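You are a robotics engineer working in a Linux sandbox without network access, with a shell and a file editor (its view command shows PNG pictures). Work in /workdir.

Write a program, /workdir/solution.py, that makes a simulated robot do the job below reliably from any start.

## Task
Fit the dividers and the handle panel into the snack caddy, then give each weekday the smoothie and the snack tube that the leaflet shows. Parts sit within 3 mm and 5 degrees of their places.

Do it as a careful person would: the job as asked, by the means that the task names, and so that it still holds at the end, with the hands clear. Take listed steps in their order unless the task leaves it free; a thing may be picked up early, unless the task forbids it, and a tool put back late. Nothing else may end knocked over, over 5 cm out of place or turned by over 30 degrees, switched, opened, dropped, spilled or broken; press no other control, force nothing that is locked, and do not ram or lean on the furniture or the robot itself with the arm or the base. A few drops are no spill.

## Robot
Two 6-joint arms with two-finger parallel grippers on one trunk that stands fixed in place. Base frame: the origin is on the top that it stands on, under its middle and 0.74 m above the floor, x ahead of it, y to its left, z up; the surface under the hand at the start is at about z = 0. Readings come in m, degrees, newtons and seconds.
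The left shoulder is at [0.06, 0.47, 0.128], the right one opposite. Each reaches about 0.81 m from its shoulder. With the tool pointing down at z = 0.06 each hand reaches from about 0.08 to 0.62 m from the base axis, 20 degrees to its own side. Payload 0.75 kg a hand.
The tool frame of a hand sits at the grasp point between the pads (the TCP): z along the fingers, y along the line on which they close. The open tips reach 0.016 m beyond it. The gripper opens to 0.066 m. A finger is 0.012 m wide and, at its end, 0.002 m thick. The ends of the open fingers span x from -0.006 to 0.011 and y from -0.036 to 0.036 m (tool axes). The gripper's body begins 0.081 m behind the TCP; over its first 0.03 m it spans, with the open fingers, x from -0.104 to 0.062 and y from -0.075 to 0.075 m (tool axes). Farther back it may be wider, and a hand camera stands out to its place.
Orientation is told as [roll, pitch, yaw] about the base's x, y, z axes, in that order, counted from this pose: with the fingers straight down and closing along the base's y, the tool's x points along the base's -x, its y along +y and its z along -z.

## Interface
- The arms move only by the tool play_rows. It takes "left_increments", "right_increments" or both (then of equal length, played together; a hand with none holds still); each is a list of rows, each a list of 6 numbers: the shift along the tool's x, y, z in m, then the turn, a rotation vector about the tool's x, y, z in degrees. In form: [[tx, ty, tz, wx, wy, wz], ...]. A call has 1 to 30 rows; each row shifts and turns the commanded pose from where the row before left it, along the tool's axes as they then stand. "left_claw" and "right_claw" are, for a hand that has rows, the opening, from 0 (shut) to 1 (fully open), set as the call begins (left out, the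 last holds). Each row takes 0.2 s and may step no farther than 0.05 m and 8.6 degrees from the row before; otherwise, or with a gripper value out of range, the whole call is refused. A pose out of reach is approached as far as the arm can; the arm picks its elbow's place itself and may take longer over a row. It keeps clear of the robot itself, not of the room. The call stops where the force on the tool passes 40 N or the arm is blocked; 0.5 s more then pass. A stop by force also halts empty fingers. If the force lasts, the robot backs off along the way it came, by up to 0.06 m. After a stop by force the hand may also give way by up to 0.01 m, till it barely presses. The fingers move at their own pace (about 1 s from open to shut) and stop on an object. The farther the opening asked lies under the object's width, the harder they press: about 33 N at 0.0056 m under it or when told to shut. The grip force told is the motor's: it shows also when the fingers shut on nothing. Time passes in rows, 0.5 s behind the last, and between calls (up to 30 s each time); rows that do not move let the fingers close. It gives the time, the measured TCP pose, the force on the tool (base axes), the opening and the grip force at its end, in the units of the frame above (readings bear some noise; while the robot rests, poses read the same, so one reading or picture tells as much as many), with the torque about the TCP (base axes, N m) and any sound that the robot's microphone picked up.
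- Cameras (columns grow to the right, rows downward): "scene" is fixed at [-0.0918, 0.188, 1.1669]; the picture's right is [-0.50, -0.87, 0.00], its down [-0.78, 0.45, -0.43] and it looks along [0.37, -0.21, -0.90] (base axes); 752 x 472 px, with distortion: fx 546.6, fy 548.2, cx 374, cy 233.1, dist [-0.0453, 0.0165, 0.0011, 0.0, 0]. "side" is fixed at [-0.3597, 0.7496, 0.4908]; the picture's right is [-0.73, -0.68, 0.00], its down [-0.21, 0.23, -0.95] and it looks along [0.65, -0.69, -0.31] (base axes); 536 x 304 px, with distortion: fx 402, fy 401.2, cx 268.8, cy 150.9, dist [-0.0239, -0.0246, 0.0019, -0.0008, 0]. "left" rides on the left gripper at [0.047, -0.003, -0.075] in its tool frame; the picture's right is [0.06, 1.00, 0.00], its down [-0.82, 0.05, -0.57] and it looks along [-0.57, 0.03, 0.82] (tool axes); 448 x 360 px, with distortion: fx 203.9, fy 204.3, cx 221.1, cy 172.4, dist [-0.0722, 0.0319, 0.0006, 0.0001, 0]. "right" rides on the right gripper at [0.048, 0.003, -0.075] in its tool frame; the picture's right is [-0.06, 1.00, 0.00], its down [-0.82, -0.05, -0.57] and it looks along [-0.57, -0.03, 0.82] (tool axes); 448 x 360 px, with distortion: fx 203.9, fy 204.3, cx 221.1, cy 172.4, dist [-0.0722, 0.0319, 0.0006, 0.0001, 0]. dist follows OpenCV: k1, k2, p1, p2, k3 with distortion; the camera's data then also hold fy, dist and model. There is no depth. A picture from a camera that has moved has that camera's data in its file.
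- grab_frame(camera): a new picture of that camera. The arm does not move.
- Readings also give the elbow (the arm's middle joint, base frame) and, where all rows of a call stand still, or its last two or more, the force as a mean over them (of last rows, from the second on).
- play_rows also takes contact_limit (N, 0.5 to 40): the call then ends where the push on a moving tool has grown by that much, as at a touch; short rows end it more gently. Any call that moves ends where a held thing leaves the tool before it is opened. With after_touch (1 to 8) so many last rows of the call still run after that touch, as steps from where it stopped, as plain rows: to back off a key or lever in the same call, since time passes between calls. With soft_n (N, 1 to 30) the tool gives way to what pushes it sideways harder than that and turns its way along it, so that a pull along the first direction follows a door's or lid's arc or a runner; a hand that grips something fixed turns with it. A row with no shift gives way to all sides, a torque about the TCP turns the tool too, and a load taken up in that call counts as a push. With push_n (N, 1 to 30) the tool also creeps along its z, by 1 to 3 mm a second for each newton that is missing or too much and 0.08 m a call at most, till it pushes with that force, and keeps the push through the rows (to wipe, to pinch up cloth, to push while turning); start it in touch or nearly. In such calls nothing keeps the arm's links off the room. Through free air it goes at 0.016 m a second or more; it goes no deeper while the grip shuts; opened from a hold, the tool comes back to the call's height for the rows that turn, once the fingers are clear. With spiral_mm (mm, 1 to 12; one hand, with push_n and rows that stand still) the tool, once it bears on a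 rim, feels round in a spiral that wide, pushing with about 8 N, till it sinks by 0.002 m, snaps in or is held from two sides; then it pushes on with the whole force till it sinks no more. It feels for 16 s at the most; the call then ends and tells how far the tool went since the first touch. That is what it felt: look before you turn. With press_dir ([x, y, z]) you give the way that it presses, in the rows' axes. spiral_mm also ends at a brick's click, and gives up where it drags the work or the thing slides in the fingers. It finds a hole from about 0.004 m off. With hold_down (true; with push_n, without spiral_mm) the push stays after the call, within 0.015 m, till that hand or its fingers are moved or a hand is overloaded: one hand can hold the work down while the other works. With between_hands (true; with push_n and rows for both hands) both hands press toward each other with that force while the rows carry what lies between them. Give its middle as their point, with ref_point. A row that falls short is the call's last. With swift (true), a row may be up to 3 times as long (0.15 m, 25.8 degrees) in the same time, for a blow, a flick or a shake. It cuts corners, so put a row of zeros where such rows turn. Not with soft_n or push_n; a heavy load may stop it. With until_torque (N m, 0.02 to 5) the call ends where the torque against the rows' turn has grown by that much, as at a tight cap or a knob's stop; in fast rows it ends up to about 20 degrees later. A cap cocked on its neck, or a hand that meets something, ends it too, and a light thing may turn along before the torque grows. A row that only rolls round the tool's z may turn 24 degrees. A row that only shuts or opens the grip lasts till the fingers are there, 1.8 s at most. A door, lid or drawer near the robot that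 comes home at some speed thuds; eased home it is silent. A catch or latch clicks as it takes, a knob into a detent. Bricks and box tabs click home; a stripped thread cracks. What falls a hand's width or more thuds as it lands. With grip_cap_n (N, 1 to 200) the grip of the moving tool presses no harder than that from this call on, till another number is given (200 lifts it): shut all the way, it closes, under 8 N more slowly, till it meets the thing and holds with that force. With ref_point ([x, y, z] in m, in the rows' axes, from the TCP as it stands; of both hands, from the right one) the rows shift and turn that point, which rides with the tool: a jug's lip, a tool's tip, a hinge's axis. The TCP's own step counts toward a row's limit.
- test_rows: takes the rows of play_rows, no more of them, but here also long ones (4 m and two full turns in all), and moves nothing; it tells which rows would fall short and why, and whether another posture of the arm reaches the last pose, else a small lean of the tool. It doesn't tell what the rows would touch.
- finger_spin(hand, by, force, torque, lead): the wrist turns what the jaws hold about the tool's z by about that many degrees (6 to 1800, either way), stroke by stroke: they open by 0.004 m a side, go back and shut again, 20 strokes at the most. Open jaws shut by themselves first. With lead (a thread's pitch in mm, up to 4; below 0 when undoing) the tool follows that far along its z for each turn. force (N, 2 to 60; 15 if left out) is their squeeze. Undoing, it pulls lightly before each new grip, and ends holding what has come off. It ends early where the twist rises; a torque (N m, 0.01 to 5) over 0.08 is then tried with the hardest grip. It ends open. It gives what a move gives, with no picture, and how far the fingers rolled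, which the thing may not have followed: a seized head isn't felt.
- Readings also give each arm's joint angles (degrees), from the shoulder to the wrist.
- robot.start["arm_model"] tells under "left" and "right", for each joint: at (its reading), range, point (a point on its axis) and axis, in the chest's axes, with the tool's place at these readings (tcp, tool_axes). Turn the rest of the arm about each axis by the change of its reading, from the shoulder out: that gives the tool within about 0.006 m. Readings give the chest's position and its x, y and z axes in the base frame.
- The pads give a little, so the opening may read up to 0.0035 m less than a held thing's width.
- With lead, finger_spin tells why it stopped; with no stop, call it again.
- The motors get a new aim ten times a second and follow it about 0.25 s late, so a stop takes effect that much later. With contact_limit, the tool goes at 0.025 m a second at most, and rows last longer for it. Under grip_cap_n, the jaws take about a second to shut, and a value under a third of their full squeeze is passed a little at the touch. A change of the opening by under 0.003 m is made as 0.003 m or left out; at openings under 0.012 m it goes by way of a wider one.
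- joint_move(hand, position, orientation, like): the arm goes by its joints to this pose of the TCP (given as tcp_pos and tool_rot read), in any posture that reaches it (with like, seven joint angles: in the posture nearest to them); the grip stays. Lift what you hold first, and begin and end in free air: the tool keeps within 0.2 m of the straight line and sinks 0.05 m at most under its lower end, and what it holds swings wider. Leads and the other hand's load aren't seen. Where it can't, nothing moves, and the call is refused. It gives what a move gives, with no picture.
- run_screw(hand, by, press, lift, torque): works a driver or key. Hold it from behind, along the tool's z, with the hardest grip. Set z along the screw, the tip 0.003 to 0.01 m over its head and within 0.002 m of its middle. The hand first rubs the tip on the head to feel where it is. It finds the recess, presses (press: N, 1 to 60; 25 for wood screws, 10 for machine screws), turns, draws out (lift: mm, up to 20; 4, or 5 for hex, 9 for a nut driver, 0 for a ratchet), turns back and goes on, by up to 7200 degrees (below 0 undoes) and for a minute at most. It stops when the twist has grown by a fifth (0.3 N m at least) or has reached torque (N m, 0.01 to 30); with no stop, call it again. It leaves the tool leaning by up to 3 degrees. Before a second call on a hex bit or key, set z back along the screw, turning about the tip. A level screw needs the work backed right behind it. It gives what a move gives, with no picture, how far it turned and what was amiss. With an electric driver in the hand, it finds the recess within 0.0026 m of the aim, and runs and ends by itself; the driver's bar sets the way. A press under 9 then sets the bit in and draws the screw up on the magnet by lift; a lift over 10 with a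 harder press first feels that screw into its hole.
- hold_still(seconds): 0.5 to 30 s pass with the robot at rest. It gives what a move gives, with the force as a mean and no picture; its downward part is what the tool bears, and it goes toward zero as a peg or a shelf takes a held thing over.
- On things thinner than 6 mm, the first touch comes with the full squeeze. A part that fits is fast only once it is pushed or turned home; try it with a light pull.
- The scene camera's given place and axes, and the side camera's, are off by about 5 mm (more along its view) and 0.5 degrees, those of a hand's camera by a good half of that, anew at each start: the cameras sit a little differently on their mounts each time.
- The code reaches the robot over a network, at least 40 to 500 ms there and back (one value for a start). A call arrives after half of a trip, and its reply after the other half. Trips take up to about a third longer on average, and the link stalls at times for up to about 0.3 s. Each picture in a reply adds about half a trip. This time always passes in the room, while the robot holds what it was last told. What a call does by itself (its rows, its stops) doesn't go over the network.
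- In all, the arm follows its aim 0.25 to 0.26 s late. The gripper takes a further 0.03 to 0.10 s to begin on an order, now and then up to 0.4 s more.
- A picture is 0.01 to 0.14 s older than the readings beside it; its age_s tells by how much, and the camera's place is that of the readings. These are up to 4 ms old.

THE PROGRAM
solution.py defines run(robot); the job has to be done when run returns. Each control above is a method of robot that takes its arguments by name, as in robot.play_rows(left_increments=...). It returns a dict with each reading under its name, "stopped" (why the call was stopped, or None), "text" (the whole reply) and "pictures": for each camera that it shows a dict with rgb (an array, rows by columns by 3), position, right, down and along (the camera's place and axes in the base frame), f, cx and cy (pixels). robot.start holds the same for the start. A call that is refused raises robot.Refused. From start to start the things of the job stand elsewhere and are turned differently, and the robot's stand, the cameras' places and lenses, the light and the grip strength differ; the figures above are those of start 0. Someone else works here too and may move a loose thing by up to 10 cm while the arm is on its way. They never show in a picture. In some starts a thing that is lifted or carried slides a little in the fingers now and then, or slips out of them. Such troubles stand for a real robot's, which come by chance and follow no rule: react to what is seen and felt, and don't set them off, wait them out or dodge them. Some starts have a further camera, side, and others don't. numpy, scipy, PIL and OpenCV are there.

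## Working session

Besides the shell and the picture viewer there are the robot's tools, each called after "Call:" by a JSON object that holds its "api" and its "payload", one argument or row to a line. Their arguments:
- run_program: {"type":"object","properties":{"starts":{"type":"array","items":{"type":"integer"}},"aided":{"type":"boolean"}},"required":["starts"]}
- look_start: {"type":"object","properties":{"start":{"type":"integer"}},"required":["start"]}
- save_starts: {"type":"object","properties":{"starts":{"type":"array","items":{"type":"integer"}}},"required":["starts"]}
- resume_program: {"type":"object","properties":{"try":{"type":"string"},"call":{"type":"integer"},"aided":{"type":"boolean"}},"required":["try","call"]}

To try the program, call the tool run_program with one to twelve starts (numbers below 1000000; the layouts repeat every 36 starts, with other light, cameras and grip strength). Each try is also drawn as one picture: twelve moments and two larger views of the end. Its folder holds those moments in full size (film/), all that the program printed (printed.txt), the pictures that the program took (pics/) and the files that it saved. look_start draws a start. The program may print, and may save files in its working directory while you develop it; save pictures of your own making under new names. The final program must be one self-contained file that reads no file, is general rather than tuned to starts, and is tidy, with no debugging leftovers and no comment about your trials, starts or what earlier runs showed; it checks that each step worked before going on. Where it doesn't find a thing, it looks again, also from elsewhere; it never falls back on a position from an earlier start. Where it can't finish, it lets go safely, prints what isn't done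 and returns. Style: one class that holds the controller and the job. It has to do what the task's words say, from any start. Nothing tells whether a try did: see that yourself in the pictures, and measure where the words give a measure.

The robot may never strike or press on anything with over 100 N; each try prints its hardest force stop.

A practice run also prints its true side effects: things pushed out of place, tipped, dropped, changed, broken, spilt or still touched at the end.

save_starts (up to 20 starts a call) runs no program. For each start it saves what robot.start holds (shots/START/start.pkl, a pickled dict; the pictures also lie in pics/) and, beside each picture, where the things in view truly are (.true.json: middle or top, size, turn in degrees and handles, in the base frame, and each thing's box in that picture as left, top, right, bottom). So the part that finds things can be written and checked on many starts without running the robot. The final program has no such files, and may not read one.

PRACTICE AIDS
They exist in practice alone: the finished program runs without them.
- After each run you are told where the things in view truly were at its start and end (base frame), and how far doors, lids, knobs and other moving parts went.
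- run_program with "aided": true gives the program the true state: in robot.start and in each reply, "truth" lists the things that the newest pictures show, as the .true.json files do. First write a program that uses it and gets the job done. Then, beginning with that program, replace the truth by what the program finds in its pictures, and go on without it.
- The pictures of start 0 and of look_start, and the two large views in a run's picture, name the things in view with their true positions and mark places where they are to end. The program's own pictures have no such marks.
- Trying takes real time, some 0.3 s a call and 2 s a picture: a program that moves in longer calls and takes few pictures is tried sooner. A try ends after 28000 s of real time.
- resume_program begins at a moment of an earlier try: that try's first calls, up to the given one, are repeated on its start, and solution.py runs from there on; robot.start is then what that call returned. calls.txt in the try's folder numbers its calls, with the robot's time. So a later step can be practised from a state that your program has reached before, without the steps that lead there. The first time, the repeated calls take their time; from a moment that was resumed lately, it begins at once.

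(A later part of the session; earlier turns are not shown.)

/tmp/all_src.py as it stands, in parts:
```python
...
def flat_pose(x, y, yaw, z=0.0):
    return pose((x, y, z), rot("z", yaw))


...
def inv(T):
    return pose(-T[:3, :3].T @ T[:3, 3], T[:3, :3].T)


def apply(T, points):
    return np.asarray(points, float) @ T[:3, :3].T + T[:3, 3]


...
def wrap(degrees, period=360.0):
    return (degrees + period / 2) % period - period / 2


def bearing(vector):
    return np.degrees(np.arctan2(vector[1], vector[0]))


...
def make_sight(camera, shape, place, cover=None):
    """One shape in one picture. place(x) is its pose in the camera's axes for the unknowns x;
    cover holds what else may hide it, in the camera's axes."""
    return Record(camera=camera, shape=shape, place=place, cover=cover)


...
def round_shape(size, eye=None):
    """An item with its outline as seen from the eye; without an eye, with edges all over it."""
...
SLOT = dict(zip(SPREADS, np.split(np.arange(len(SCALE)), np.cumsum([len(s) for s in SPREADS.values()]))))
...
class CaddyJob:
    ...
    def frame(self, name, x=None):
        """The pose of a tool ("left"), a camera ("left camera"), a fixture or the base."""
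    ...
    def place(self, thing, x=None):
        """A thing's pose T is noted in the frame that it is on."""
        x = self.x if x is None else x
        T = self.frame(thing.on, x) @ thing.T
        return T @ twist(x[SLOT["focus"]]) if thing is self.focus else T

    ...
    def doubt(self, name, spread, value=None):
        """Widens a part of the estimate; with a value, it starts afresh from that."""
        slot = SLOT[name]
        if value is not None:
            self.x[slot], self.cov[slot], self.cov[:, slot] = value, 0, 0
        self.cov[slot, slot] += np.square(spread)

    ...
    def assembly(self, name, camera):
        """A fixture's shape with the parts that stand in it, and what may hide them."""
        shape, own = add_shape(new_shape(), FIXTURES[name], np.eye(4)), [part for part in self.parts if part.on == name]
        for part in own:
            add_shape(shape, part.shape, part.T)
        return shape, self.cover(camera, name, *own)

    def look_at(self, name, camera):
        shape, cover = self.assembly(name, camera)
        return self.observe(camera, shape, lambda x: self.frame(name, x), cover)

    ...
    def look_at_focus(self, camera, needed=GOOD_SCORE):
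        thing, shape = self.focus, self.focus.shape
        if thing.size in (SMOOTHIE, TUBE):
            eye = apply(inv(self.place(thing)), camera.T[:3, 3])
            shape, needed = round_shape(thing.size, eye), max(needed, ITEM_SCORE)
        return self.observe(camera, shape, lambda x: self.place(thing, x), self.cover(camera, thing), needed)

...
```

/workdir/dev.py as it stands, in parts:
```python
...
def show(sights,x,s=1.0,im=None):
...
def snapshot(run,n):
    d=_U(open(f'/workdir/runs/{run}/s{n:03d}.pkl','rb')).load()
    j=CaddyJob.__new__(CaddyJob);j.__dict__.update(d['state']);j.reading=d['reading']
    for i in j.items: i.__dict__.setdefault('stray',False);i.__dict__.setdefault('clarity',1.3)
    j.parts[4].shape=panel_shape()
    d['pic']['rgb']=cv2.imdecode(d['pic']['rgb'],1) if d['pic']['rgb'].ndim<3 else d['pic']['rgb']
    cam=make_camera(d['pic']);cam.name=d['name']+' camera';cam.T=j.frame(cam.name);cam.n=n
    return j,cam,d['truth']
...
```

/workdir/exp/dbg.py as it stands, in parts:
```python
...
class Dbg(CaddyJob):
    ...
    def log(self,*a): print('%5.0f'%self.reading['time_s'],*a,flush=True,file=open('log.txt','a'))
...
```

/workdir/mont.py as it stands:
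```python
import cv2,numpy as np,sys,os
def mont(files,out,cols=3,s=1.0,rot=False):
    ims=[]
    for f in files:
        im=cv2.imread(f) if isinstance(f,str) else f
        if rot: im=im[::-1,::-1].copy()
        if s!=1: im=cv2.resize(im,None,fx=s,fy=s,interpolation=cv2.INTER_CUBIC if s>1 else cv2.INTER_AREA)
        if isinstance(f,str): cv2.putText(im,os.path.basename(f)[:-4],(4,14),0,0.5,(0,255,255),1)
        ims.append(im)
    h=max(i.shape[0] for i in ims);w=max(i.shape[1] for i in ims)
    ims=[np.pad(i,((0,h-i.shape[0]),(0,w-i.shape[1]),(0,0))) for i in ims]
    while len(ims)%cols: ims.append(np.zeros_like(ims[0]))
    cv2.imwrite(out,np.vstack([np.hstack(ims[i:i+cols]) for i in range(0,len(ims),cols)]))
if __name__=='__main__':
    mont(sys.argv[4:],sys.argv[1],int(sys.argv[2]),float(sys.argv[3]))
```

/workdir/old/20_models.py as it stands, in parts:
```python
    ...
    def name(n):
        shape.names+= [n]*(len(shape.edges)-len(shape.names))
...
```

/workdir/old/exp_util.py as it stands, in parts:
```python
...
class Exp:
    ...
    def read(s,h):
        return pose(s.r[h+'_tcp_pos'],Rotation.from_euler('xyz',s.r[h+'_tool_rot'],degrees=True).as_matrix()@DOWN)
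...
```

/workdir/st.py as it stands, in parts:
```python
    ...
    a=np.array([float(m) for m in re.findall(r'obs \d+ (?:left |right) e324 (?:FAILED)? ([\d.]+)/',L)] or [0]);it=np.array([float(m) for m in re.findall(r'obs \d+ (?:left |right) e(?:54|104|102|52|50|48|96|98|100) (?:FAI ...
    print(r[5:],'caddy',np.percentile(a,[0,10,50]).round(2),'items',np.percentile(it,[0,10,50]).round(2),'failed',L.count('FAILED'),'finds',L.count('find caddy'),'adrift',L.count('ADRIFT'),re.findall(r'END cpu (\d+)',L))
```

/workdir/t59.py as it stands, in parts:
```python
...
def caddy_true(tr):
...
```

```bash
cd /workdir && cat t62.py; cat dev.py; grep -E 'obs (12[0-9]|14[0-9]) ' runs/036_start949470/log.txt | sed -E 's/ +/ /g' | cut -c1-120
```

```text
# truth of the focus item per picture
exec(open("t59.py").read().split("if __name__")[0])
np.set_printoptions(precision=1,suppress=True)
run=sys.argv[1];ims=[]
for n in range(int(sys.argv[2]),int(sys.argv[3])+1):
    j,cam,tr=snapshot(run,n);it=j.focus;C=caddy_true(tr)
    t=min([t for t in tr if t['name']==it.name],key=lambda t:np.linalg.norm(apply(inv(C),t['centre'])[:2]-it.cell))
    P=inv(j.frame('caddy'))@j.place(it);c=apply(P,(0,0,it.size.height/2))
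    print(n,it.on,'true',(apply(inv(C),t['centre'])-(*it.cell,0))*1e3,t['tilt'],'prior',(c-(*it.cell,0))*1e3,'%.1f'%tilt(P))
    ims.append(cv2.resize(cam.rgb[60:300,100:340,::-1],None,fx=1.5,fy=1.5))
while len(ims)%4: ims.append(ims[0]*0)
cv2.imwrite('v/a.png',np.vstack([np.hstack(ims[i:i+4]) for i in range(0,len(ims),4)]))
import os;os.environ["OMP_NUM_THREADS"]="1";os.environ["OPENBLAS_NUM_THREADS"]="1"
import glob
_S=os.environ.get('SRC','src');_F='/tmp/all_%s.py'%_S.replace('/','_');_T=''.join(open(f).read() for f in sorted(glob.glob('/workdir/%s/[0-8]*.py'%_S)))
open(_F,'w').write(_T);exec(compile(_T,_F,'exec'))
import pickle,json,time,sys
from mont import mont
cv2.setNumThreads(1)
np.set_printoptions(precision=3,suppress=True,linewidth=200)
def canvas(cam,s=1.0,gamma=0.8):
    im=np.clip((cam.rgb[...,::-1]/255.)**gamma*255,0,255).astype(np.uint8)
    return cv2.resize(im,None,fx=s,fy=s,interpolation=cv2.INTER_CUBIC)
def show(sights,x,s=1.0,im=None):
    cam=sights[0].camera
    if im is None: im=canvas(cam,s)
    for si in sights:
        if si.camera is not cam: continue
        sample_edges(si,x);o,st=colour_steps(cam,si.pixels,si.normals,si.polarity,3)
        for p,m in zip(si.pixels,(st*np.exp(-0.5*(o/0.9)**2)).max(1)):
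            cv2.circle(im,tuple((((p+0.5)*s-0.5)*8).astype(int)),6 if s<2 else 8,(0,255,0) if m>0.4 else (0,0,255),-1,cv2.LINE_AA,3)
    return im
def readpose(r,h): return pose(r[h+'_tcp_pos'],Rotation.from_euler('xyz',r[h+'_tool_rot'],degrees=True).as_matrix()@DOWN)
def start(s): return pickle.load(open(f'/workdir/shots/{s}/start.pkl','rb'))
def truth(s): return json.load(open(f'/workdir/shots/{s}/pics/000_scene.true.json'))['things']
class _U(pickle.Unpickler):
    def find_class(s,m,n): return globals()[n] if m in('__main__','<run_path>') else super().find_class(m,n)
def snapshot(run,n):
    d=_U(open(f'/workdir/runs/{run}/s{n:03d}.pkl','rb')).load()
    j=CaddyJob.__new__(CaddyJob);j.__dict__.update(d['state']);j.reading=d['reading']
    for i in j.items: i.__dict__.setdefault('stray',False);i.__dict__.setdefault('clarity',1.3)
    j.parts[4].shape=panel_shape()
    d['pic']['rgb']=cv2.imdecode(d['pic']['rgb'],1) if d['pic']['rgb'].ndim<3 else d['pic']['rgb']
    cam=make_camera(d['pic']);cam.name=d['name']+' camera';cam.T=j.frame(cam.name);cam.n=n
    return j,cam,d['truth']
def stream(f):
    F=open(f,'rb')
    while 1:
        try: yield pickle.load(F)
        except EOFError: return
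 453 obs 120 right e324 0.67/185 [ 0.6 2.3 -0.7] [ 0.5 -0.1 -0.1]
 453 obs 120 right e104 0.69/55 [0.3 0.3 3.6] [ 0.2 -0.7 -0. ]
 460 obs 121 right e54 0.81/55 [ 0.4 0.1 -0.1] [ 0. -0.3 0. ]
 464 obs 122 right e54 0.79/62 [1.2 0.5 0.4] [ 0.1 -0.4 -0. ]
 479 obs 123 right e324 0.69/188 [ 1.3 0.9 -0.2] [0.1 0.1 0.2]
 479 obs 123 right e54 0.72/58 [6.1 0.4 0.3] [ 0.3 -3. 0. ]
 481 obs 124 right e324 0.69/368 [-0.4 0.5 1.1] [-0.2 0.2 -0.1]
 481 obs 124 right e54 0.75/55 [-1.9 -0.2 0.7] [-0.1 0.9 -0. ]
 484 obs 125 right e324 0.66/363 [-0.1 -0.5 0.1] [-0.1 0.2 -0.1]
 484 obs 125 right e54 0.79/54 [-0.4 -0.1 0. ] [-0. 0.3 -0. ]
 488 obs 126 right e324 0.65/382 [-0.6 -0.6 0. ] [-0.1 0.1 -0. ]
 488 obs 126 right e54 0.78/49 [-2.5 0.3 1.3] [ 0.2 1.1 -0. ]
 496 obs 127 right e324 0.64/371 [-1.4 -2.1 1. ] [-0.7 0.2 -0.1]
 498 obs 128 right e324 0.66/366 [ 0.4 0.3 -0.5] [ 0. -0. -0.]
 500 obs 129 right e324 0.66/372 [-0.3 -0.3 0. ] [-0.1 0. 0. ]
 500 obs 129 right e54 0.75/12 [0.3 0.6 0. ] [-0. -0. -0.]
 550 obs 140 right e324 0.54/340 [-0.7 -1.3 -0.5] [ 0.1 0.2 -0.1]
 550 obs 140 right e324 0.55/341 [-0.1 0.2 0. ] [0.1 0.1 0. ]
 550 obs 140 right e54 0.78/53 [-1.2 -0.1 3.7] [ 0.2 -0.8 -0. ]
 565 obs 141 right e54 0.91/46 [ 0.7 0.2 -0.4] [ 0.1 -0.4 -0. ]
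 568 obs 142 right e54 0.90/51 [ 1.6 0.8 -0.1] [ 0.1 -0.3 0. ]
 584 obs 143 right e324 0.56/92 [ 1.8 -2.6 1. ] [-0.3 -0.2 -0. ]
 584 obs 143 right e324 0.59/99 [0.1 0.2 0.3] [ 0. -0. 0.]
 584 obs 143 right e54 0.65/54 [ 0.7 -0.2 1.6] [-0.1 -0.3 -0. ]
 590 obs 144 right e324 0.63/149 [ 0.2 0. -0.3] [ 0.1 -0.1 -0.1]
 590 obs 144 right e54 0.79/64 [-0.9 -0.2 -0.1] [-0.2 0.7 -0. ]
 593 obs 145 right e324 0.62/153 [ 0.2 -0. 0.2] [-0. -0. -0.1]
 593 obs 145 right e54 0.79/65 [-0.3 -0.2 -0. ] [-0.2 0.3 -0. ]
 599 obs 146 right e324 0.62/164 [0.5 0.6 0.1] [ 0.2 -0.1 0.1]
 599 obs 146 right e54 0.75/63 [-0.2 -0.2 0.6] [-0.2 0.1 -0. ]
 604 obs 147 right e324 0.59/170 [ 0.4 0.5 -0.1] [ 0.1 -0. -0. ]
 605 obs 148 right e324 0.59/169 [-0.3 -0. -0.1] [-0.1 0.1 -0.1]
 607 obs 149 right e324 0.59/186 [0.4 0.1 0.1] [ 0. -0.1 0.1]
 607 obs 149 right e54 0.72/67 [ 1.1 -0.7 0.6] [-0. 0.2 -0. ]
```

```bash
cd /workdir && cat t59.py | head -30; cat > t70.py <<'E'
exec(open("t59.py").read().split("if __name__")[0])
np.set_printoptions(precision=1,suppress=True)
run=sys.argv[1];ims=[]
for n in map(int,sys.argv[2:]):
    j,cam,tr=snapshot(run,n);it=j.focus;C=caddy_true(tr)
    j.doubt('caddy',(0.001,0.001,0.5));f=j.look_at('caddy',cam);g=j.look_at_focus(cam)
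    shape,cover=j.assembly('caddy',cam)
    s1=make_sight(cam,shape,lambda _:inv(cam.T)@j.frame('caddy'),cover)
    eye=apply(inv(j.place(it)),cam.T[:3,3])
    s2=make_sight(cam,round_shape(it.size,eye),lambda _:inv(cam.T)@j.place(it),j.cover(cam,it))
    t=min([t for t in tr if t['name']==it.name],key=lambda t:np.linalg.norm(apply(inv(C),t['centre'])[:2]-it.cell))
    P=inv(j.frame('caddy'))@j.place(it);c=apply(P,(0,0,it.size.height/2))
    h=cam.name.split()[0]
    print(n,it.name,it.on,f and f.score,'true',(apply(inv(C),t['centre'])-(*it.cell,0))*1e3,t['tilt'],'est',(c-(*it.cell,0))*1e3,'caddy',j.x[SLOT['caddy']]*(1e3,1e3,1),C[:2,3]*1e3,bearing(C[:,0]))
    print('   ',j.x[SLOT[h]],j.x[SLOT[h+' mount']]*[1e3,1e3,1e3,1,1,1],np.sqrt(np.diag(j.cov))[SLOT[h+' mount']]*[1e3,1e3,1e3,1,1,1])
    ims.append(show([s1,s2],None,2))
cv2.imwrite('v/a.png',np.hstack(ims))
E
python3 t70.py 036_start949470 129 149
```

```text
# item offsets: right after release (truth, seen) and at the end (truth)
exec(open("dev.py").read())
import re
def caddy_true(tr):
    cad=[t for t in tr if 'caddy' in t['name']]
    if not cad: return None
    cad=cad[0];c=np.array(cad['centre'][:2]);yaw=cad['yaw'];C=inv(flat_pose(*c,yaw))
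    A=[(1/.3,0,0),(0,1/.3,0),(0,0,1/.3)];b=[0,0,0]
    for t in tr:
        p=apply(C,t['centre'])*1e3
        if t['name']=='divider' and abs(p[1])<3:
            g=min(GROOVES,key=lambda g:abs(g*1e3-p[0]))*1e3
            A+=[(1/.4,0,0),(0,1/.45,np.radians(g)/.45),(0,0,1/.45)];b+=[(p[0]-g)/.4,p[1]/.45,wrap(t['yaw']-yaw,90)/.45]
        if t['name']=='handle panel' and abs(p[1])<3: A+=[(0,1/.38,0),(0,0,1/.32)];b+=[p[1]/.38,wrap(t['yaw']-yaw,90)/.32]
    v=np.linalg.lstsq(np.array(A),np.array(b),rcond=None)[0]
    return flat_pose(*(c+v[:2]/1e3),yaw+v[2])
def off(tr,item):
    C=caddy_true(tr)
    ds=[apply(inv(C),t['centre'])[:2]-item.cell for t in tr if t['name']==item.name] if C is not None else []
    return min(ds,key=np.linalg.norm)*1e3 if ds else np.full(2,np.nan)
if __name__=='__main__':
  rows=[]
  for r in sorted(glob.glob('runs/%s_*'%sys.argv[1])):
    run=r[5:];L=open(r+'/log.txt').read()
    if ' OK ' not in L: continue
    last=max(int(f[-7:-4]) for f in glob.glob(r+'/s???.pkl'));end=snapshot(run,last)[2]
    L=L[L.index('STEP fill'):]
    for n in re.findall(r'obs (\d+) [^\n]*\n *\d+   confirmed',L):
        j,cam,tr=snapshot(run,int(n));it=j.focus
        j.doubt('caddy',(0.001,0.001,0.5));j.look_at('caddy',cam)
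129 pistachio tube caddy 0.6593613656885112 true [ 0.7 -3.  47. ] 0 est [ 0.4 -0.5 46.5] caddy [248.1   1.6 183. ] [248.3   0.4] -176.9711769659008
    [ 1.4  0.1 -0.2 -1.9 -1.9 -4.5] [-2.2 -1.3 -2.1 -0.4 -0.1 -0.1] [0.3 0.3 0.3 0.1 0.1 0.1]
149 raisin tube caddy 0.5857715182184854 true [ 2.7 -1.5 47. ] 0 est [ 1.4 -0.  46.7] caddy [248.5   3.  183.4] [248.3   0.4] -176.9711769659008
    [ 1.4  0.2 -0.4 -1.9 -1.6 -4.7] [-2.3 -1.6 -2.1 -0.6 -0.1 -0.1] [0.2 0.3 0.3 0.1 0.1 0.1]
```

View /workdir/v/a.png

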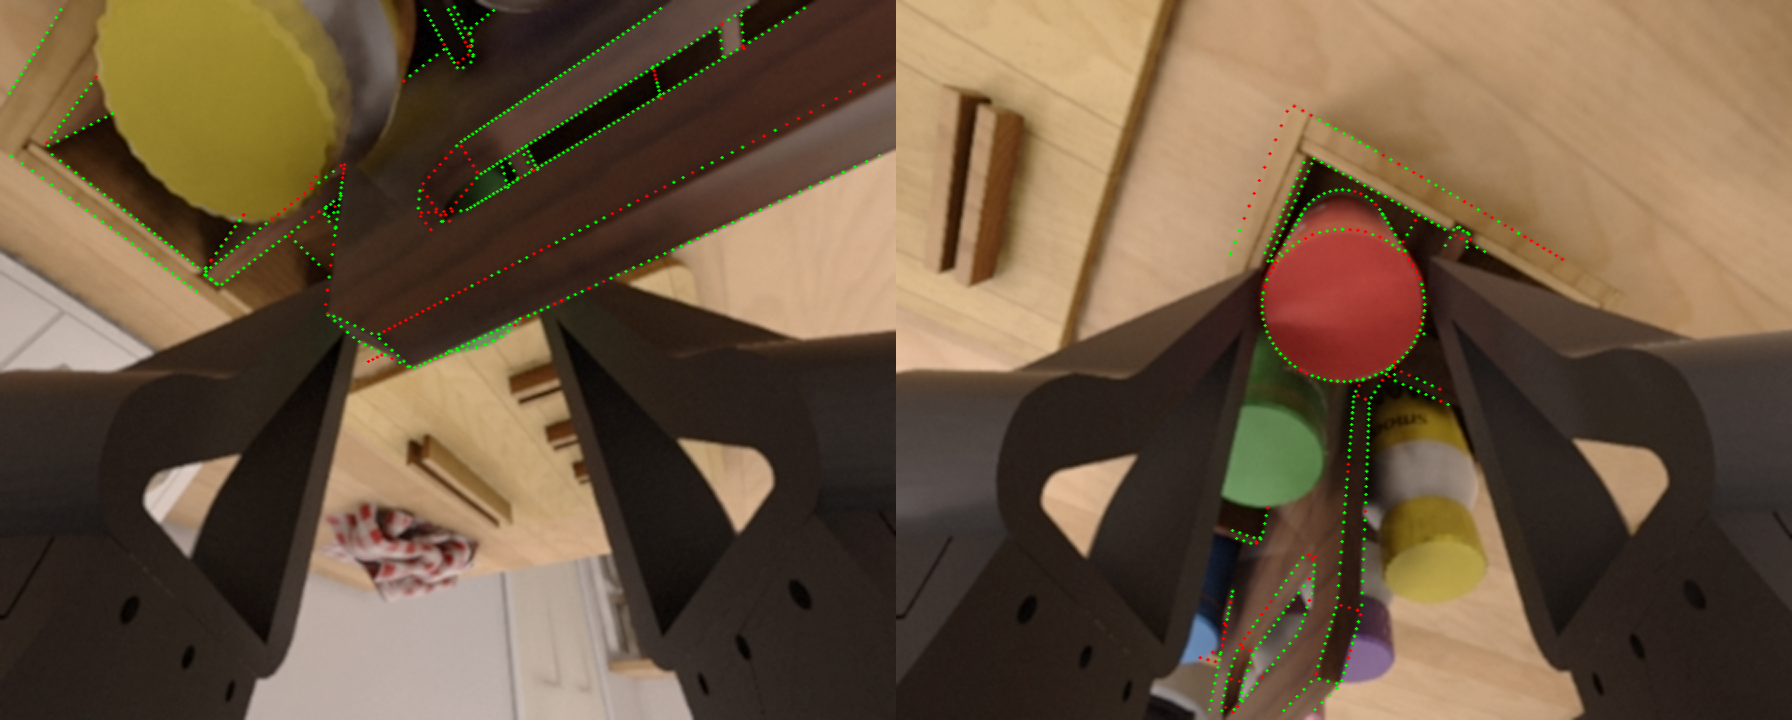

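```bash
cd /workdir && cat > t71.py <<'E'
exec(open("t59.py").read().split("if __name__")[0])
np.set_printoptions(precision=1,suppress=True)
for r in sorted(glob.glob('runs/03[456]_*')):
    run=r[5:];last=max(int(f[-7:-4]) for f in glob.glob(r+'/s???.pkl'))
    j,cam,tr=snapshot(run,last)
    c=[t for t in tr if 'caddy' in t['name']];p=[t for t in tr if 'panel' in t['name']]
    if not c or not p: continue
    c,p=c[0],p[0]
    L=open(r+'/log.txt').read();L=L[L.index('STEP fill'):]
    sc=[float(s) for s in re.findall(r'e324 +(?:FAILED )?(0\.\d+)/',L)]
    print(run,apply(inv(flat_pose(*c['centre'][:2],c['yaw'])),p['centre'])*1e3,p['tilt'],wrap(p['yaw']-c['yaw'],180),'score %.2f'%np.mean(sc),'finds',L.count('find caddy'),L.strip().split('\n')[-1][-50:])
print(p)
E
python3 t71.py; sed -n 1,200p src/20_models.py
```

```text
034_start114329 [ 1.   0.1 69. ] 0 0.0 score 0.70 finds 9  1339 END cpu 240 OK worst 1.4
034_start251272 [ 1.4 -0.4 69. ] 0 0.0 score 0.66 finds 3   829 END cpu 121 OK worst 2.8
034_start37039 [ 0.  0. 69.] 0 0.0 score 0.77 finds 1   751 END cpu 112 OK worst 1.2
034_start451430 [ 1.  -0.2 69. ] 0 0.0 score 0.68 finds 7  1009 END cpu 186 OK worst 2.7
034_start463460 [-0.9 -0.3 69. ] 0 0.0 score 0.74 finds 2  1097 END cpu 158 OK worst 2.0
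034_start514113 [ 0.9  0.4 69. ] 0 0.0 score 0.64 finds 5  1006 END cpu 195 OK worst 2.0
034_start579126 [ 0.3 -1.  69. ] 0 0.0 score 0.64 finds 19  2488 END cpu 674 BAD 15 alm 255.4/0 worst 2.7
034_start720178 [ 1.   0.2 69. ] 0 0.0 score 0.64 finds 5  1117 END cpu 155 OK worst 2.6
034_start902843 [ 0.  0. 69.] 0 0.0 score 0.75 finds 1   836 END cpu 144 OK worst 2.7
034_start934011 [ 0.  0. 69.] 0 -1.0 score 0.75 finds 1   858 END cpu 146 OK worst 2.1
035_start114329 [ 0.  0. 69.] 0 0.0 score 0.69 finds 2   902 END cpu 163 OK worst 2.3
035_start317776 [ 0.  0. 69.] 0 0.0 score 0.75 finds 2   992 END cpu 171 OK worst 1.6
035_start528987 [ 0.  0. 69.] 0 0.0 score 0.74 finds 0   840 END cpu 144 OK worst 1.8
035_start579126 [-1.  -0.3 69. ] 0 0.0 score 0.69 finds 1   893 END cpu 159 OK worst 2.7
035_start6085 [-0.8 -1.2 69. ] 0 0.0 score 0.73 finds 0   880 END cpu 153 OK worst 2.3
035_start824438 [ 0.  0. 69.] 0 0.0 score 0.74 finds 0   826 END cpu 118 OK worst 2.0
035_start854753 [ 0.  0. 69.] 0 0.0 score 0.68 finds 1   824 END cpu 156 OK worst 1.9
035_start908568 [-1.  -0.1 69. ] 0 0.0 score 0.74 finds 4  1258 END cpu 215 OK worst 1.3
036_start124173 [ 0.  0. 69.] 0 0.0 score 0.71 finds 1   971 END cpu 156 OK worst 2.0
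036_start273463 [-1.  -0.3 69. ] 0 0.0 score 0.61 finds 8  1092 END cpu 187 OK worst 2.2
036_start317776 [-0.9 -0.4 69. ] 0 0.0 score 0.77 finds 0  1004 END cpu 199 OK worst 1.3
036_start378046 [-1.   0.1 69. ] 0 0.0 score 0.71 finds 2  1108 END cpu 209 OK worst 1.6
036_start39683 [-1. -0. 69.] 0 0.0 score 0.73 finds 0   740 END cpu 116 OK worst 1.8
036_start700928 [-0.2 -1.  69. ] 0 0.0 score 0.67 finds 4  1254 END cpu 249 OK worst 1.9
036_start908568 [-0.1 -1.  69. ] 0 0.0 score 0.74 finds 0  1068 END cpu 153 OK worst 1.2
036_start949470 [ 0.9 -1.1 69. ] 0 0.0 score 0.63 finds 15  END cpu 227 BAD 15 rai 3.2/0; pis 3.2/0 worst 2.2
{'name': 'handle panel', 'centre': [0.247, 0.002, 0.069], 'size': [0.25, 0.006, 0.125], 'yaw': -177.0, 'tilt': 0, 'foot_top_z': [0.006, 0.131]}


# ---------------------------------------------------------------- the things of the job
# The caddy's axes: x along it from Monday to Friday, y from the weekday strip to the back, z up from its foot.

LENGTH, WIDTH, RIM, FLOOR, WALL, PAD = 0.132, 0.058, 0.0555, 0.0065, 0.006, 0.003
DEPTH = RIM - FLOOR
GROOVES = (-0.075, -0.025, 0.025, 0.075)
STRIP = (0.019, 0.041)
BOARD_TOP, BAR = 0.009, 0.014
DIVIDER = Record(length=0.0515, height=0.049, thickness=0.004)
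PANEL = Record(length=0.125, height=0.125, thickness=0.006)
RACK_PLACES = [flat_pose(0, y, 0, BOARD_TOP) for y in (-0.09, -0.03, 0.03, 0.09)] + [flat_pose(0.115, 0, 90, BOARD_TOP)]
TABLE, BOARD, RACK = ((-0.4, 0.4), (-0.6, 0.6)), ((-0.11, 0.11), (-0.131, 0.131)), ((-0.07, 0.141), (-0.131, 0.131))
SHEET, PLAN, SHEET_POSE = (-0.21, 0.21, 0, 0.301), (0.0576, 0.193, 0.0343, 0.0935), pose((0, 0, 0.009), rot("x", -30.4))
CELLS = [(x, y) for y in (0.026, -0.026) for x in (0, -0.05, 0.05, -0.1, 0.1)]
SEATS = [flat_pose(x, 0, 90, FLOOR) for x in GROOVES] + [flat_pose(0, 0, 0, FLOOR)]


@lru_cache(None)
def caddy_shape():
    shape = new_shape()
    add_block(shape, (-LENGTH, LENGTH), (-WIDTH, WIDTH), (0, FLOOR))
    top = RIM - 0.0005
    for turn in (0, 90, 180, 270):
        half, depth, grooves, gap = (WIDTH, LENGTH, (0.0,), 0.0034) if turn % 180 else (LENGTH, WIDTH, GROOVES, 0.0025)
        face, end = depth - WALL - PAD, half - WALL - PAD
        side = new_shape()
        add_block(side, (-half, half), (depth - WALL, depth), (0, top))
        add_edge(side, (-half, depth, top), (half, depth, top), weight=0.7)
        add_edge(side, (-half, depth, 0), (half, depth, 0), weight=0.5)
        add_edge(side, (half, depth, 0), (half, depth, top), weight=0.7)
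        add_edge(side, (end, face, FLOOR), (end, face, top), weight=0.3)
        marks = [-end] + [g + s * gap for g in grooves for s in (-1, 1)] + [end]
        for a, b in zip(marks[::2], marks[1::2]):
            add_block(side, (a, b), (face, depth - WALL), (0, top))
            add_edge(side, (a + 0.001, face, top), (b - 0.001, face, top), darker=(0, -1, 0))
            add_edge(side, (a, face, FLOOR), (b, face, FLOOR), weight=0.3)
        for g in grooves:
            for s in (-1, 1):
                add_edge(side, (g + s * gap, face, FLOOR), (g + s * gap, face, top), darker=(-s, 0, 0), weight=1.5)
        add_shape(shape, side, flat_pose(0, 0, turn))
    for z, inward in zip(STRIP, (1, -1)):
        add_edge(shape, (-0.125, -WIDTH - 0.0003, z), (0.125, -WIDTH - 0.0003, z), darker=(0, 0, inward), weight=0.5)
    return shape


def plate_shape(half_outlines, thickness, half_solids):
    """A plate in the x-z plane, mirrored about x = 0; the figures are millimetres."""
    shape = new_shape()
    faces = (-thickness / 2, thickness / 2)
    for half in half_outlines:
        outline = np.array(half + [(-x, z) for x, z in half[::-1]]) / 1000
        for (x0, z0), (x1, z1) in zip(outline, np.roll(outline, -1, 0)):
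            add_edge(shape, (x0, faces[0], z0), (x0, faces[1], z0))
            for y in faces:
                add_edge(shape, (x0, y, z0), (x1, y, z1))
    for corners in half_solids:
        for side in (-1, 1):
            add_solid(shape, [(side * x / 1000, y, z / 1000) for x, z in corners for y in faces])
    return shape


@lru_cache(None)
def divider_shape():
    return plate_shape([[(49.5, 0), (51.5, 2), (51.5, 49), (5.5, 49), (3.7, 47), (3.7, 24.5)]], DIVIDER.thickness,
                       [[(3.7, 0), (49.5, 0), (51.5, 2), (51.5, 49), (5.5, 49), (3.7, 47)],
                        [(-5, 0), (5, 0), (5, 24.5), (-5, 24.5)]])


@lru_cache(None)
def panel_shape():
    notches = [corner for x in (25, 75) for corner in ((x - 2.6, 0), (x - 2.6, 25), (x + 2.6, 25), (x + 2.6, 0))]
    outline = notches + [(123, 0), (125, 2), (125, 47), (123, 49), (62, 49), (50, 115), (40, 125)]
    feet = [[(a, 0), (b, 0), (b, 26), (a, 26)] for a, b in ((-22.4, 22.4), (27.6, 72.4))]
    shape = plate_shape([outline, [(29, 89), (36, 96), (36, 104), (29, 111)]], PANEL.thickness, feet + [
        [(77.6, 0), (123, 0), (125, 2), (125, 47), (123, 49), (77.6, 49)], [(-1, 25), (80, 25), (80, 49), (-1, 49)],
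        [(-1, 48), (62, 48), (54.7, 89), (-1, 89)], [(36, 88), (54.7, 88), (50, 115), (36, 115)],
        [(-1, 111), (50.7, 111), (50, 115), (40, 125), (-1, 125)]])
    face = list(product(np.arange(-5, 6) * 0.01, (-PANEL.thickness / 2, PANEL.thickness / 2), np.arange(5, 9) * 0.01))
    shape.points = np.vstack([edge_points(shape), face])
    return shape


@lru_cache(None)
def slab_shape(xs, ys, top, weight=1.0):
    """A board or the table, known by the edges of its top."""
    shape = new_shape()
    corners = [(xs[0], ys[0], top), (xs[1], ys[0], top), (xs[1], ys[1], top), (xs[0], ys[1], top)]
    for a, b in zip(corners, corners[1:] + corners[:1]):
        add_edge(shape, a, b, weight=weight)
    return shape


@lru_cache(None)
def rack_shape():
    """The board with the rails between which the dividers and the panel stand."""
    shape = add_shape(new_shape(), slab_shape(*RACK, BOARD_TOP, 0.3), np.eye(4))
    for index, place in enumerate(RACK_PLACES):
        length, gap, height = (0.036, 0.0025, 0.011) if index < 4 else (0.072, 0.0035, 0.018)
        rails = new_shape()
        for side in (-1, 1):
            add_block(rails, (-length, length), (side * gap, side * (gap + 0.006)), (0, height), margin=0.0005)
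        add_shape(shape, rails, place)
    return shape


@lru_cache(None)
def leaflet_shape():
    sheet = new_shape()
    for (x0, x1, z0, z1), inward, weight in ((SHEET, -1, 1), (PLAN, 1, 2)):
        corners = np.array([(x0, 0, z0), (x1, 0, z0), (x1, 0, z1), (x0, 0, z1)])
        for a, b in zip(corners, np.roll(corners, -1, 0)):
            add_edge(sheet, a, b, inward * (corners.mean(0) - (a + b) / 2), weight)
    add_block(sheet, SHEET[:2], (0.001, 0.004), SHEET[2:])
    return add_shape(new_shape(), sheet, SHEET_POSE)


def plan_points(x, y):
    """Where the leaflet's picture from above shows the point (x, y) of the caddy."""
    scale = (PLAN[1] - PLAN[0]) / (2 * LENGTH)
    return apply(SHEET_POSE, np.stack([np.mean(PLAN[:2]) + scale * x, 0 * x, np.mean(PLAN[2:]) + scale * y], -1))


# ---------------------------------------------------------------- the robot
# Sections of a finger: z, its two x, and its two y counted from the pad.

FULL_OPENING, TIP, FOOT, MAST, PADS = 0.066, 0.016, 0.1, 0.045, pose((0.0025, 0, 0.007))
FINGER = ((TIP, -0.003, 0.009, 0.0, 0.0015), (-0.025, -0.018, 0.021, 0.004, 0.024),
          (-0.04, -0.026, 0.029, 0.005, 0.026), (-0.065, -0.022, 0.025, 0.006, 0.026))
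GRIPPER_BLOCKS = (((-0.03, 0.03), (-0.075, 0.075), (-0.09, -0.063)), ((-0.112, -0.03), (-0.03, 0.03), (-0.125, -0.081)),
                  ((-0.04, 0.04), (-0.04, 0.04), (-0.23, -0.09)), ((0.03, 0.062), (-0.012, 0.012), (-0.087, -0.064)))
RAIL = ((-0.03, 0.0085), (-0.075, 0.075), (-0.09, -0.0725))
GRIPPER_CORNERS = np.array([(x, y, z) for xs, ys, zs in GRIPPER_BLOCKS for x in xs for y in ys for z in zs])


@lru_cache(None)
def gripper_shape(millimetres, body=True, margin=0.0):
    """The fingers at an opening, with the gripper's whole body or with only their rail."""
    shape, gap = new_shape(), millimetres / 2000
    for side in (-1, 1):
        for sections in (FINGER[:2], FINGER[1:]):
            add_solid(shape, [(x, side * (gap + y), z) for z, x0, x1, y0, y1 in sections
                              for x in (x0, x1) for y in (y0, y1)], margin)
    for block in GRIPPER_BLOCKS if body else [RAIL]:
        add_block(shape, *block, margin)
    return shape


def finger_edges(opening):
    """The edges by which a hand's camera knows its own fingers."""
    shape = new_shape()
    for side in (-1, 1):
        near, far = (0.00836, side * (opening / 2 + 0.0002), 0.0158), (-0.0017, side * (opening / 2 + 0.0002), 0.0158)
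        add_edge(shape, near, far, darker=(0, side, 0), weight=3)
        add_edge(shape, far, (-0.02374, side * (opening / 2 + 0.00628), -0.045), darker=(0, side, 0))
        add_edge(shape, np.add(near, (0, side * 0.0004, 0)), (0.01348, side * (opening / 2 + 0.01478), -0.012),
                 darker=(0, 0, -1))
    return shape


def arm_shape(chain, q, opening):
    """A whole arm with its foot, a little thicker than it is."""
    elbow, wrist, T = links(chain, q)
    shape = add_shape(new_shape(), gripper_shape(round(opening * 1000), margin=0.005), T)
    box = np.array([(x, y, z) for x in (-1, 1) for y in (-1, 1) for z in (-1, 1)]) @ rot("z", q[0]).T
    for a, b, half in ((chain.shoulder * [1, 1, 0.4], chain.shoulder, 0.065), (chain.shoulder, elbow, 0.05),
                       (elbow, wrist, 0.04)):
        add_solid(shape, np.vstack([a + half * box, b + half * box]))
    return shape


def wall_grips():
    """Tool poses, in the caddy's axes, that pinch one of its walls; the better ones first."""
    middle = WIDTH - (WALL + PAD) / 2
    spots = [(x, side * middle, 0) for x in (0, -0.05, 0.05, -0.1, 0.1) for side in (-1, 1)]
    spots += [(side * (LENGTH - WIDTH + middle), y, 90) for y in (-0.026, 0.026) for side in (-1, 1)]
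    return [tool_pose((x, y, RIM - 0.008), yaw + flip, lean) for lean in (0, 15, 30, 45) for x, y, yaw in spots
            for flip in (0, 180)]


def plate_grips(size):
    """Tool poses, in a plate's axes, that pinch it by its faces."""
    x, depth, leans = (0, 0.008, (0, 10, 20, 30)) if size is PANEL else (-0.012, 0.02, (10, 20, 30))
    return [tool_pose((x, 0, size.height - depth), 0, lean) @ pose((0, 0, -0.6 * TIP)) for lean in leans]


def bar_grips():
    """Tool poses, in the panel's axes, that pinch its handle's bar by the edges, with one finger in the hole."""
    bar = pose((0, 0, PANEL.height - 0.007), rot("x", 90))
    return [bar @ tool_pose((0, 0, 0), flip, lean) @ pose((0, 0, 0.005 - TIP))
            for lean in (0, -15, 15) for flip in (0, 180)]


def gripper_gap(T, opening, obstacles):
    """How far the gripper at the pose T stays from the obstacles' points, from their two walls and from the table."""
    local = (obstacles.points - T[:3, 3]) @ T[:3, :3]
    local = local[(abs(local - (-0.025, 0, -0.107)) < (0.11, 0.1, 0.145)).all(1)]
    solids = gripper_shape(round(opening * 1000)).solids
    gaps = [(local @ planes[:, :3].T + planes[:, 3]).max(1).min() for planes in solids] if len(local) else []
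```

```bash
cd /workdir && cat src/10_vision.py
```

```text
# ---------------------------------------------------------------- cameras

CELL, BLACK = 0.0025, 14


def make_camera(picture):
    """A picture with its lens and its pose T (x right, y down, z along the view).
    Its channels are brightness, red against green and green against blue, all logarithmic."""
    u, _, vt = np.linalg.svd(np.array([picture["right"], picture["down"], picture["along"]]).T)
    rgb = np.ascontiguousarray(picture["rgb"])
    log = np.log(rgb.astype(np.float32) + BLACK)
    tint = np.dstack([log[..., 0] - log[..., 1], log[..., 1] - log[..., 2]])
    return Record(rgb=rgb, size=np.array(rgb.shape[1::-1]), T=pose(picture["position"], u @ vt), maps={},
                  K=np.array([[picture["f"], 0, picture["cx"]], [0, picture.get("fy", picture["f"]), picture["cy"]],
                              [0, 0, 1.0]]), dist=np.array(picture.get("dist", np.zeros(5)), float),
                  channels=np.dstack([cv2.GaussianBlur(log.mean(2), (0, 0), 0.5),
                                      1.2 * cv2.GaussianBlur(tint, (0, 0), 0.9)]))


def to_pixels(camera, local):
    """Pixels of points in the camera's axes; points far outside the view stay outside it."""
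    z = np.maximum(local[..., 2], 1e-4)
    x, y = local[..., 0] / z, local[..., 1] / z
    r2 = np.minimum(x * x + y * y, 3.0)
    k1, k2, p1, p2, k3 = camera.dist
    gain = 1 + r2 * (k1 + r2 * (k2 + r2 * k3))
    xc, yc = np.clip(x, -2, 2), np.clip(y, -2, 2)
    u = x * gain + 2 * p1 * xc * yc + p2 * (r2 + 2 * xc * xc)
    v = y * gain + p1 * (r2 + 2 * yc * yc) + 2 * p2 * xc * yc
    return np.stack([camera.K[0, 0] * u + camera.K[0, 2], camera.K[1, 1] * v + camera.K[1, 2]], -1)


def project(camera, points):
    return to_pixels(camera, apply(inv(camera.T), points))


def in_picture(camera, pixels, border=3):
    return (pixels > border).all(-1) & (pixels < camera.size - 1 - border).all(-1)


def sight_lines(camera, pixels):
    """The rays through the pixels, in the camera's axes and a metre deep."""
    flat = cv2.undistortPoints(np.asarray(pixels, float).reshape(-1, 1, 2), camera.K, camera.dist)[:, 0]
    return np.c_[flat, np.ones(len(flat))]


def on_level(camera, pixels, z):
    """Where the rays through the pixels meet the height z."""
    rays = sight_lines(camera, pixels) @ camera.T[:3, :3].T
    return camera.T[:3, 3] + rays * ((z - camera.T[2, 3]) / rays[:, 2:])


def depth_map(camera, cover):
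    """For each pixel, how deep in the picture the cover begins."""
    pixels = np.dstack(np.meshgrid(*(np.arange(1.5, count, 4) for count in camera.size)))
    depths = 3 * clear_share(cover, np.zeros(3), 3 * sight_lines(camera, pixels)).reshape(pixels.shape[:2])
    return cv2.resize(np.float32(depths), camera.rgb.shape[1::-1], interpolation=cv2.INTER_NEAREST)


def top_view(camera, level, cover=None):
    """A grid of places at the height level, the picture's channels there, and which of them it shows."""
    grid = np.dstack([*np.meshgrid(np.arange(-0.25, 0.85, CELL), np.arange(-0.8, 0.8, CELL), indexing="ij")])
    grid = np.dstack([grid, np.full(grid.shape[:2], level)])
    local = apply(inv(camera.T), grid)
    pixels = to_pixels(camera, local)
    shown = in_picture(camera, pixels) & (local[..., 2] > 0.02)
    if cover:
        coarse = local[2::4, 2::4]
        covered = hidden(cover, np.zeros(3), coarse.reshape(-1, 3)).reshape(coarse.shape[:2])
        shown &= cv2.resize(covered.astype(np.uint8), shown.shape[::-1]) == 0
    return grid, pick(camera.channels, pixels), shown


def pick(image, pixels):
    """The image's values at a grid of pixels."""
    return cv2.remap(image, pixels.astype(np.float32), None, cv2.INTER_LINEAR, borderMode=cv2.BORDER_REPLICATE)


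# ---------------------------------------------------------------- shapes
# A shape has edges to look for (ends, the way to the darker side if known, weight)
# and convex solids (sets of planes) that hide what lies behind them.

def new_shape():
    return Record(edges=np.zeros((0, 10)), solids=[], points=None)


def add_edge(shape, a, b, darker=(0, 0, 0), weight=1.0):
    shape.edges = np.vstack([shape.edges, np.r_[a, b, darker, weight]])


def add_solid(shape, corners, margin=-0.0002):
    planes = np.unique(np.round(ConvexHull(corners).equations, 7), axis=0)
    planes[:, 3] -= margin
    shape.solids.append(planes)


def add_block(shape, xs, ys, zs, margin=-0.0002):
    add_solid(shape, [(x, y, z) for x in xs for y in ys for z in zs], margin)


def add_shape(shape, other, T, edges=True):
    if edges:
        e = other.edges
        moved = np.c_[apply(T, e[:, :3]), apply(T, e[:, 3:6]), e[:, 6:9] @ T[:3, :3].T, e[:, 9]]
        shape.edges = np.vstack([shape.edges, moved])
    back = inv(T)
    shape.solids += [planes @ back for planes in other.solids]
    return shape


def ring(radius, z, count=16):
    angles = np.linspace(0, 2 * np.pi, count, endpoint=False)
    return np.c_[radius * np.cos(angles), radius * np.sin(angles), np.full(count, z)]


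def points_along(edge, spacing):
    return np.linspace(edge[:3], edge[3:6], int(np.linalg.norm(edge[3:6] - edge[:3]) / spacing) + 2)


def edge_points(shape):
    if shape.points is None:
        points = np.vstack([points_along(edge, 0.006) for edge in shape.edges])
        shape.points = points[np.unique(np.round(points / 0.002), axis=0, return_index=True)[1]]
    return shape.points


def clear_share(shape, eye, points):
    """How much of the way from the eye to each point lies before the first of the shape's solids."""
    shares = np.ones(len(points))
    for planes in shape.solids:
        slope = planes[:, :3] @ (points - eye).T
        slope[slope == 0] = 1e-12
        t = -(planes[:, :3] @ eye + planes[:, 3])[:, None] / slope
        entry = np.where(slope < 0, t, 0).max(0)
        shares = np.where(entry < np.minimum(np.where(slope > 0, t, 1).min(0), shares), entry, shares)
    return shares


def hidden(shape, eye, points):
    return clear_share(shape, eye, points) < 1


# ---------------------------------------------------------------- edge fitting

DIRECTIONS = 8
FAIR_STEP = 0.035


def colour_steps(camera, pixels, normals, polarity, span):
    """Offsets along the normals of the five strongest colour steps, and their strengths from 0 to 1."""
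    if not len(pixels):
        return np.zeros((0, 5)), np.zeros((0, 5))
    s = np.arange(-span - 1.5, span + 1.6, 0.5)
    along = normals[:, ::-1] * [1, -1]
    profile = sum(pick(camera.channels, (pixels + shift * along)[:, None] + s[:, None] * normals[:, None])
                  for shift in (-1.5, -0.5, 0.5, 1.5)) / 4
    slope = (profile[:, 4:] + profile[:, 3:-1] - profile[:, 1:-3] - profile[:, :-4]) / 3
    size = np.linalg.norm(slope, axis=2)
    left, mid, right = size[:, :-2], size[:, 1:-1], size[:, 2:]
    offsets = s[3:-3] + 0.25 * (right - left) / np.maximum(2 * mid - left - right, 1e-6)
    strength = mid ** 2 / (mid ** 2 + FAIR_STEP ** 2) * ((mid >= left) & (mid > right))
    strength *= np.where(slope[:, 1:-1, 0] * polarity[:, None] > 0.3 * mid, 0.1, 1.0)
    best = np.argsort(-strength, axis=1)[:, :5]
    return np.take_along_axis(offsets, best, 1), np.take_along_axis(strength, best, 1)


def edge_field(channels):
    """Strength and direction of the colour steps in an image."""
    gx, gy = (cv2.Sobel(channels, -1, *order, scale=1 / 8) for order in ((1, 0), (0, 1)))
    xx, xy, yy = (cv2.GaussianBlur((a * b).sum(2), (0, 0), 0.8) for a, b in ((gx, gx), (gx, gy), (gy, gy)))
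    power = np.hypot(2 * xy, xx - yy)
    return power / (power + 1.5 * FAIR_STEP ** 2), 0.5 * np.arctan2(2 * xy, xx - yy)


def edge_nearness(field, angle, blur):
    """How much more edge with its normal at that angle lies near each pixel than round about."""
    aligned = np.cos(field[1] - np.float32(angle))
    for _ in range(4):
        aligned *= aligned
    aligned *= field[0]
    return cv2.GaussianBlur(aligned, (0, 0), blur) - 0.5 * cv2.GaussianBlur(aligned, (0, 0), 3 * blur)


def nearness_maps(camera, blur):
    if blur not in camera.maps:
        field = camera.maps.get("field") or camera.maps.setdefault("field", edge_field(camera.channels))
        camera.maps[blur] = np.array([np.pad(edge_nearness(field, k * np.pi / DIRECTIONS, blur)[1:-1, 1:-1], 1)
                                      for k in range(DIRECTIONS)])
    return camera.maps[blur]


def make_sight(camera, shape, place, cover=None):
    """One shape in one picture. place(x) is its pose in the camera's axes for the unknowns x;
    cover holds what else may hide it, in the camera's axes."""
    return Record(camera=camera, shape=shape, place=place, cover=cover)


def sample_edges(sight, x, spacing=4.0):
    """Spreads points over the edges that the camera sees; edges that fall on one line share its weight."""
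    camera, T, edges = sight.camera, sight.place(x), sight.shape.edges
    ends = np.clip(to_pixels(camera, apply(T, edges[:, :6].reshape(-1, 2, 3))), -600, 1200)
    counts = np.clip(np.linalg.norm(ends[:, 0] - ends[:, 1], axis=1) / spacing + 0.6, 0, 120).astype(int)
    index = np.repeat(np.arange(len(edges)), counts)
    share = (np.arange(len(index)) - np.repeat(np.cumsum(counts) - counts, counts) + 0.5) / counts[index]
    e = edges[index]
    points = e[:, :3] + share[:, None] * (e[:, 3:6] - e[:, :3])
    local = apply(T, points)
    pixels = to_pixels(camera, local)
    keep = (local[:, 2] > 0.02) & in_picture(camera, pixels)
    if sight.cover:
        keep[keep] = ~hidden(sight.cover, np.zeros(3), local[keep])
    keep[keep] = ~hidden(sight.shape, inv(T)[:3, 3], points[keep])
    sight.points, sight.pixels, e = points[keep], pixels[keep], e[keep]
    along = to_pixels(camera, apply(T, sight.points + 1e-3 * (e[:, 3:6] - e[:, :3]))) - sight.pixels
    sight.normals = along[:, ::-1] * [-1, 1] / np.maximum(np.linalg.norm(along, axis=1), 1e-9)[:, None]
    darker = to_pixels(camera, apply(T, sight.points + 1e-4 * e[:, 6:9])) - sight.pixels
    sight.polarity = np.sign((darker * sight.normals).sum(1)) * e[:, 6:9].any(1)
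    sight.weights = e[:, 9] / KDTree(sight.pixels).query_ball_point(sight.pixels, 0.45 * spacing, return_length=True)


def point_shifts(sights, x):
    return np.vstack([to_pixels(s.camera, apply(s.place(x), s.points)) - s.pixels for s in sights])


def refine(sights, spread, x=None, stages=((3.0, 2.0, 1.4), (1.4, 1.0, 0.8, 0.8))):
    """Moves the unknowns x, which scatter by spread round zero, till the shapes lie on the pictures' edges.
    Gives x, its covariance, the matched share of the edges (score) and their amount (support)."""
    spread = np.array(spread, float)
    x = np.zeros(len(spread)) if x is None else x
    for widths in stages:
        for s in sights:
            sample_edges(s, x)
        steps = [colour_steps(s.camera, s.pixels, s.normals, s.polarity, np.ceil(2.5 * widths[0])) for s in sights]
        offsets, strengths = (np.vstack(column) for column in zip(*steps))
        normals, weights = np.vstack([s.normals for s in sights]), np.concatenate([s.weights for s in sights])
        slopes = np.einsum("nak,na->nk", jacobian(lambda v: point_shifts(sights, v), x, spread), normals)
        for width in widths:
            across = (point_shifts(sights, x) * normals).sum(1)
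            z, step = x / spread, np.zeros(len(x))
            for _ in range(4):
                miss = offsets - (across + slopes @ step)[:, None]
                like = strengths * np.exp(-0.5 * (miss / width) ** 2)
                match = like.max(1)
                like *= (weights / (like.sum(1) + 0.25))[:, None] / width ** 2
                info = (slopes.T * like.sum(1)) @ slopes + np.eye(len(x))
                step += np.linalg.solve(info, slopes.T @ (like * miss).sum(1) - z - step)
            x = x + step * spread
    support = float(match @ weights)
    score = support / max(weights.sum(), 1e-9)
    return Record(x=x, cov=np.linalg.inv(info) * np.outer(spread, spread), score=score, support=support,
                  merit=support * score - ((x / spread) ** 2).sum())


def guesses(sights, spread, count):
    """The most promising, mutually different values of the unknowns within about two spreads."""
    rng, size = np.random.default_rng(0), len(spread)
    parts = []
    for s in sights:
        sample_edges(s, np.zeros(size), spacing=7.0)
        angles = np.arctan2(s.normals[:, 1], s.normals[:, 0])
        slopes = jacobian(lambda v: point_shifts([s], v), np.zeros(size), spread).astype(np.float32)
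        parts.append((s, np.round(angles / np.pi * DIRECTIONS).astype(int) % DIRECTIONS, slopes))
    stacked = np.vstack([slopes.reshape(-1, size) for _, _, slopes in parts])
    if not len(stacked):
        return [np.zeros(size)]
    metric = 2 * stacked.T @ stacked / len(stacked)

    def value(z, blur):
        total = -0.075 * (z ** 2).sum(1)
        for s, directions, slopes in parts:
            u, v = (np.clip(s.pixels[:, k].astype(np.float32) + 0.5 + z @ slopes[:, k].T, 0, s.camera.size[k] - 1)
                    .astype(np.int32) for k in (0, 1))
            total = total + nearness_maps(s.camera, blur)[directions, v, u] @ s.weights * blur
        return total

    def distinct(z, values, number, distance):
        chosen, order = [], np.argsort(-values)[:1500]
        while len(order) and len(chosen) < number:
            chosen.append(order[0])
            d = z[order] - z[order[0]]
            order = order[((d @ metric) * d).sum(1) > distance ** 2]
        return z[chosen]

    z = rng.normal(size=(int(np.clip(25 * np.trace(metric), 600, 8000)), size)).astype(np.float32)
    z = distinct(z, value(z, 3.0), 20, 5.0)
    for blur, span in ((3.0, 3.5), (3.0, 2.5), (1.4, 2.0), (1.4, 1.5), (1.4, 1.0)):
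        root = np.linalg.cholesky(np.linalg.inv(metric * size / span ** 2 / 1.5 + 3 * np.eye(size)))
        tries = (z[:, None] + rng.normal(size=(len(z), 50, size)) @ root.T).astype(np.float32)
        tries[:, 0] = z
        values = value(tries.reshape(-1, size), blur).reshape(len(z), -1)
        z = tries[np.arange(len(z)), values.argmax(1)]
    return list(distinct(z, values.max(1), count, 3.0) * spread)


def search(sights, spread, count=3):
    """Like refine, but the shapes may lie far from where they are expected."""
    spread = np.array(spread, float)
    fits = [refine(sights, spread, x, ((2.0, 1.4), (1.2, 0.9))) for x in (None, *guesses(sights, spread, count))]
    return refine(sights, spread, max(fits, key=lambda fit: fit.merit).x, ((1.2, 0.9, 0.8),))


def likely_places(camera, shape, level, cover, room, turns=360, count=8):
    """Places (x, y, yaw) at which a picture has a shape's square-set edges of the height level,
    anywhere that room(points) is above zero."""
    grid, channels, shown = top_view(camera, level, cover)
    shown &= room(grid.reshape(-1, 3)).reshape(shown.shape) > 0
    power, angle = edge_field(channels)
    lines = [e for e in shape.edges if max(abs(e[2] - level), abs(e[5] - level)) < 0.002]
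    rim, peaks, places = 76, [], []
    for yaw in np.arange(0, 90, 3.0):
        maps = [edge_nearness((power * shown, angle), np.radians(90 * k - yaw), 1.4) for k in (0, 1)]
        for quarter in range(turns // 90):
            R, total = rot("z", yaw + 90 * quarter), np.zeros(np.subtract(shown.shape, 2 * rim), np.float32)
            for e in lines:
                way = e[3:6] - e[:3]
                steps, nearness = int(np.linalg.norm(way) / 0.012), maps[(quarter + (abs(way[1]) > abs(way[0]))) % 2]
                for k in range(steps):
                    i, j = np.round((R @ (e[:3] + way * (k + 0.5) / steps))[:2] / CELL).astype(int) + rim
                    total += nearness[i:i + total.shape[0], j:j + total.shape[1]]
            for _ in range(2):
                i, j = np.unravel_index(total.argmax(), total.shape)
                peaks.append((total[i, j], *grid[i + rim, j + rim, :2], yaw + 90 * quarter))
                cv2.circle(total, (int(j), int(i)), 8, -1.0, -1)
    for _, x, y, yaw in sorted(peaks, reverse=True):
        if all(np.hypot(x - a, y - b) > 0.012 or abs(wrap(yaw - c, turns)) > 8 for a, b, c in places):
            places.append((x, y, yaw))
    return places[:count]


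def fit_place(camera, shape, place, spread, cover):
    """Fits a shape that stands on the table near the place (x, y, yaw)."""
    sight = make_sight(camera, shape, lambda v: inv(camera.T) @ flat_pose(*v[:3] + place, v[3]), cover)
    fit = search([sight], (*spread, 0.006), 2)
    fit.place = fit.x[:3] + place
    return fit
```

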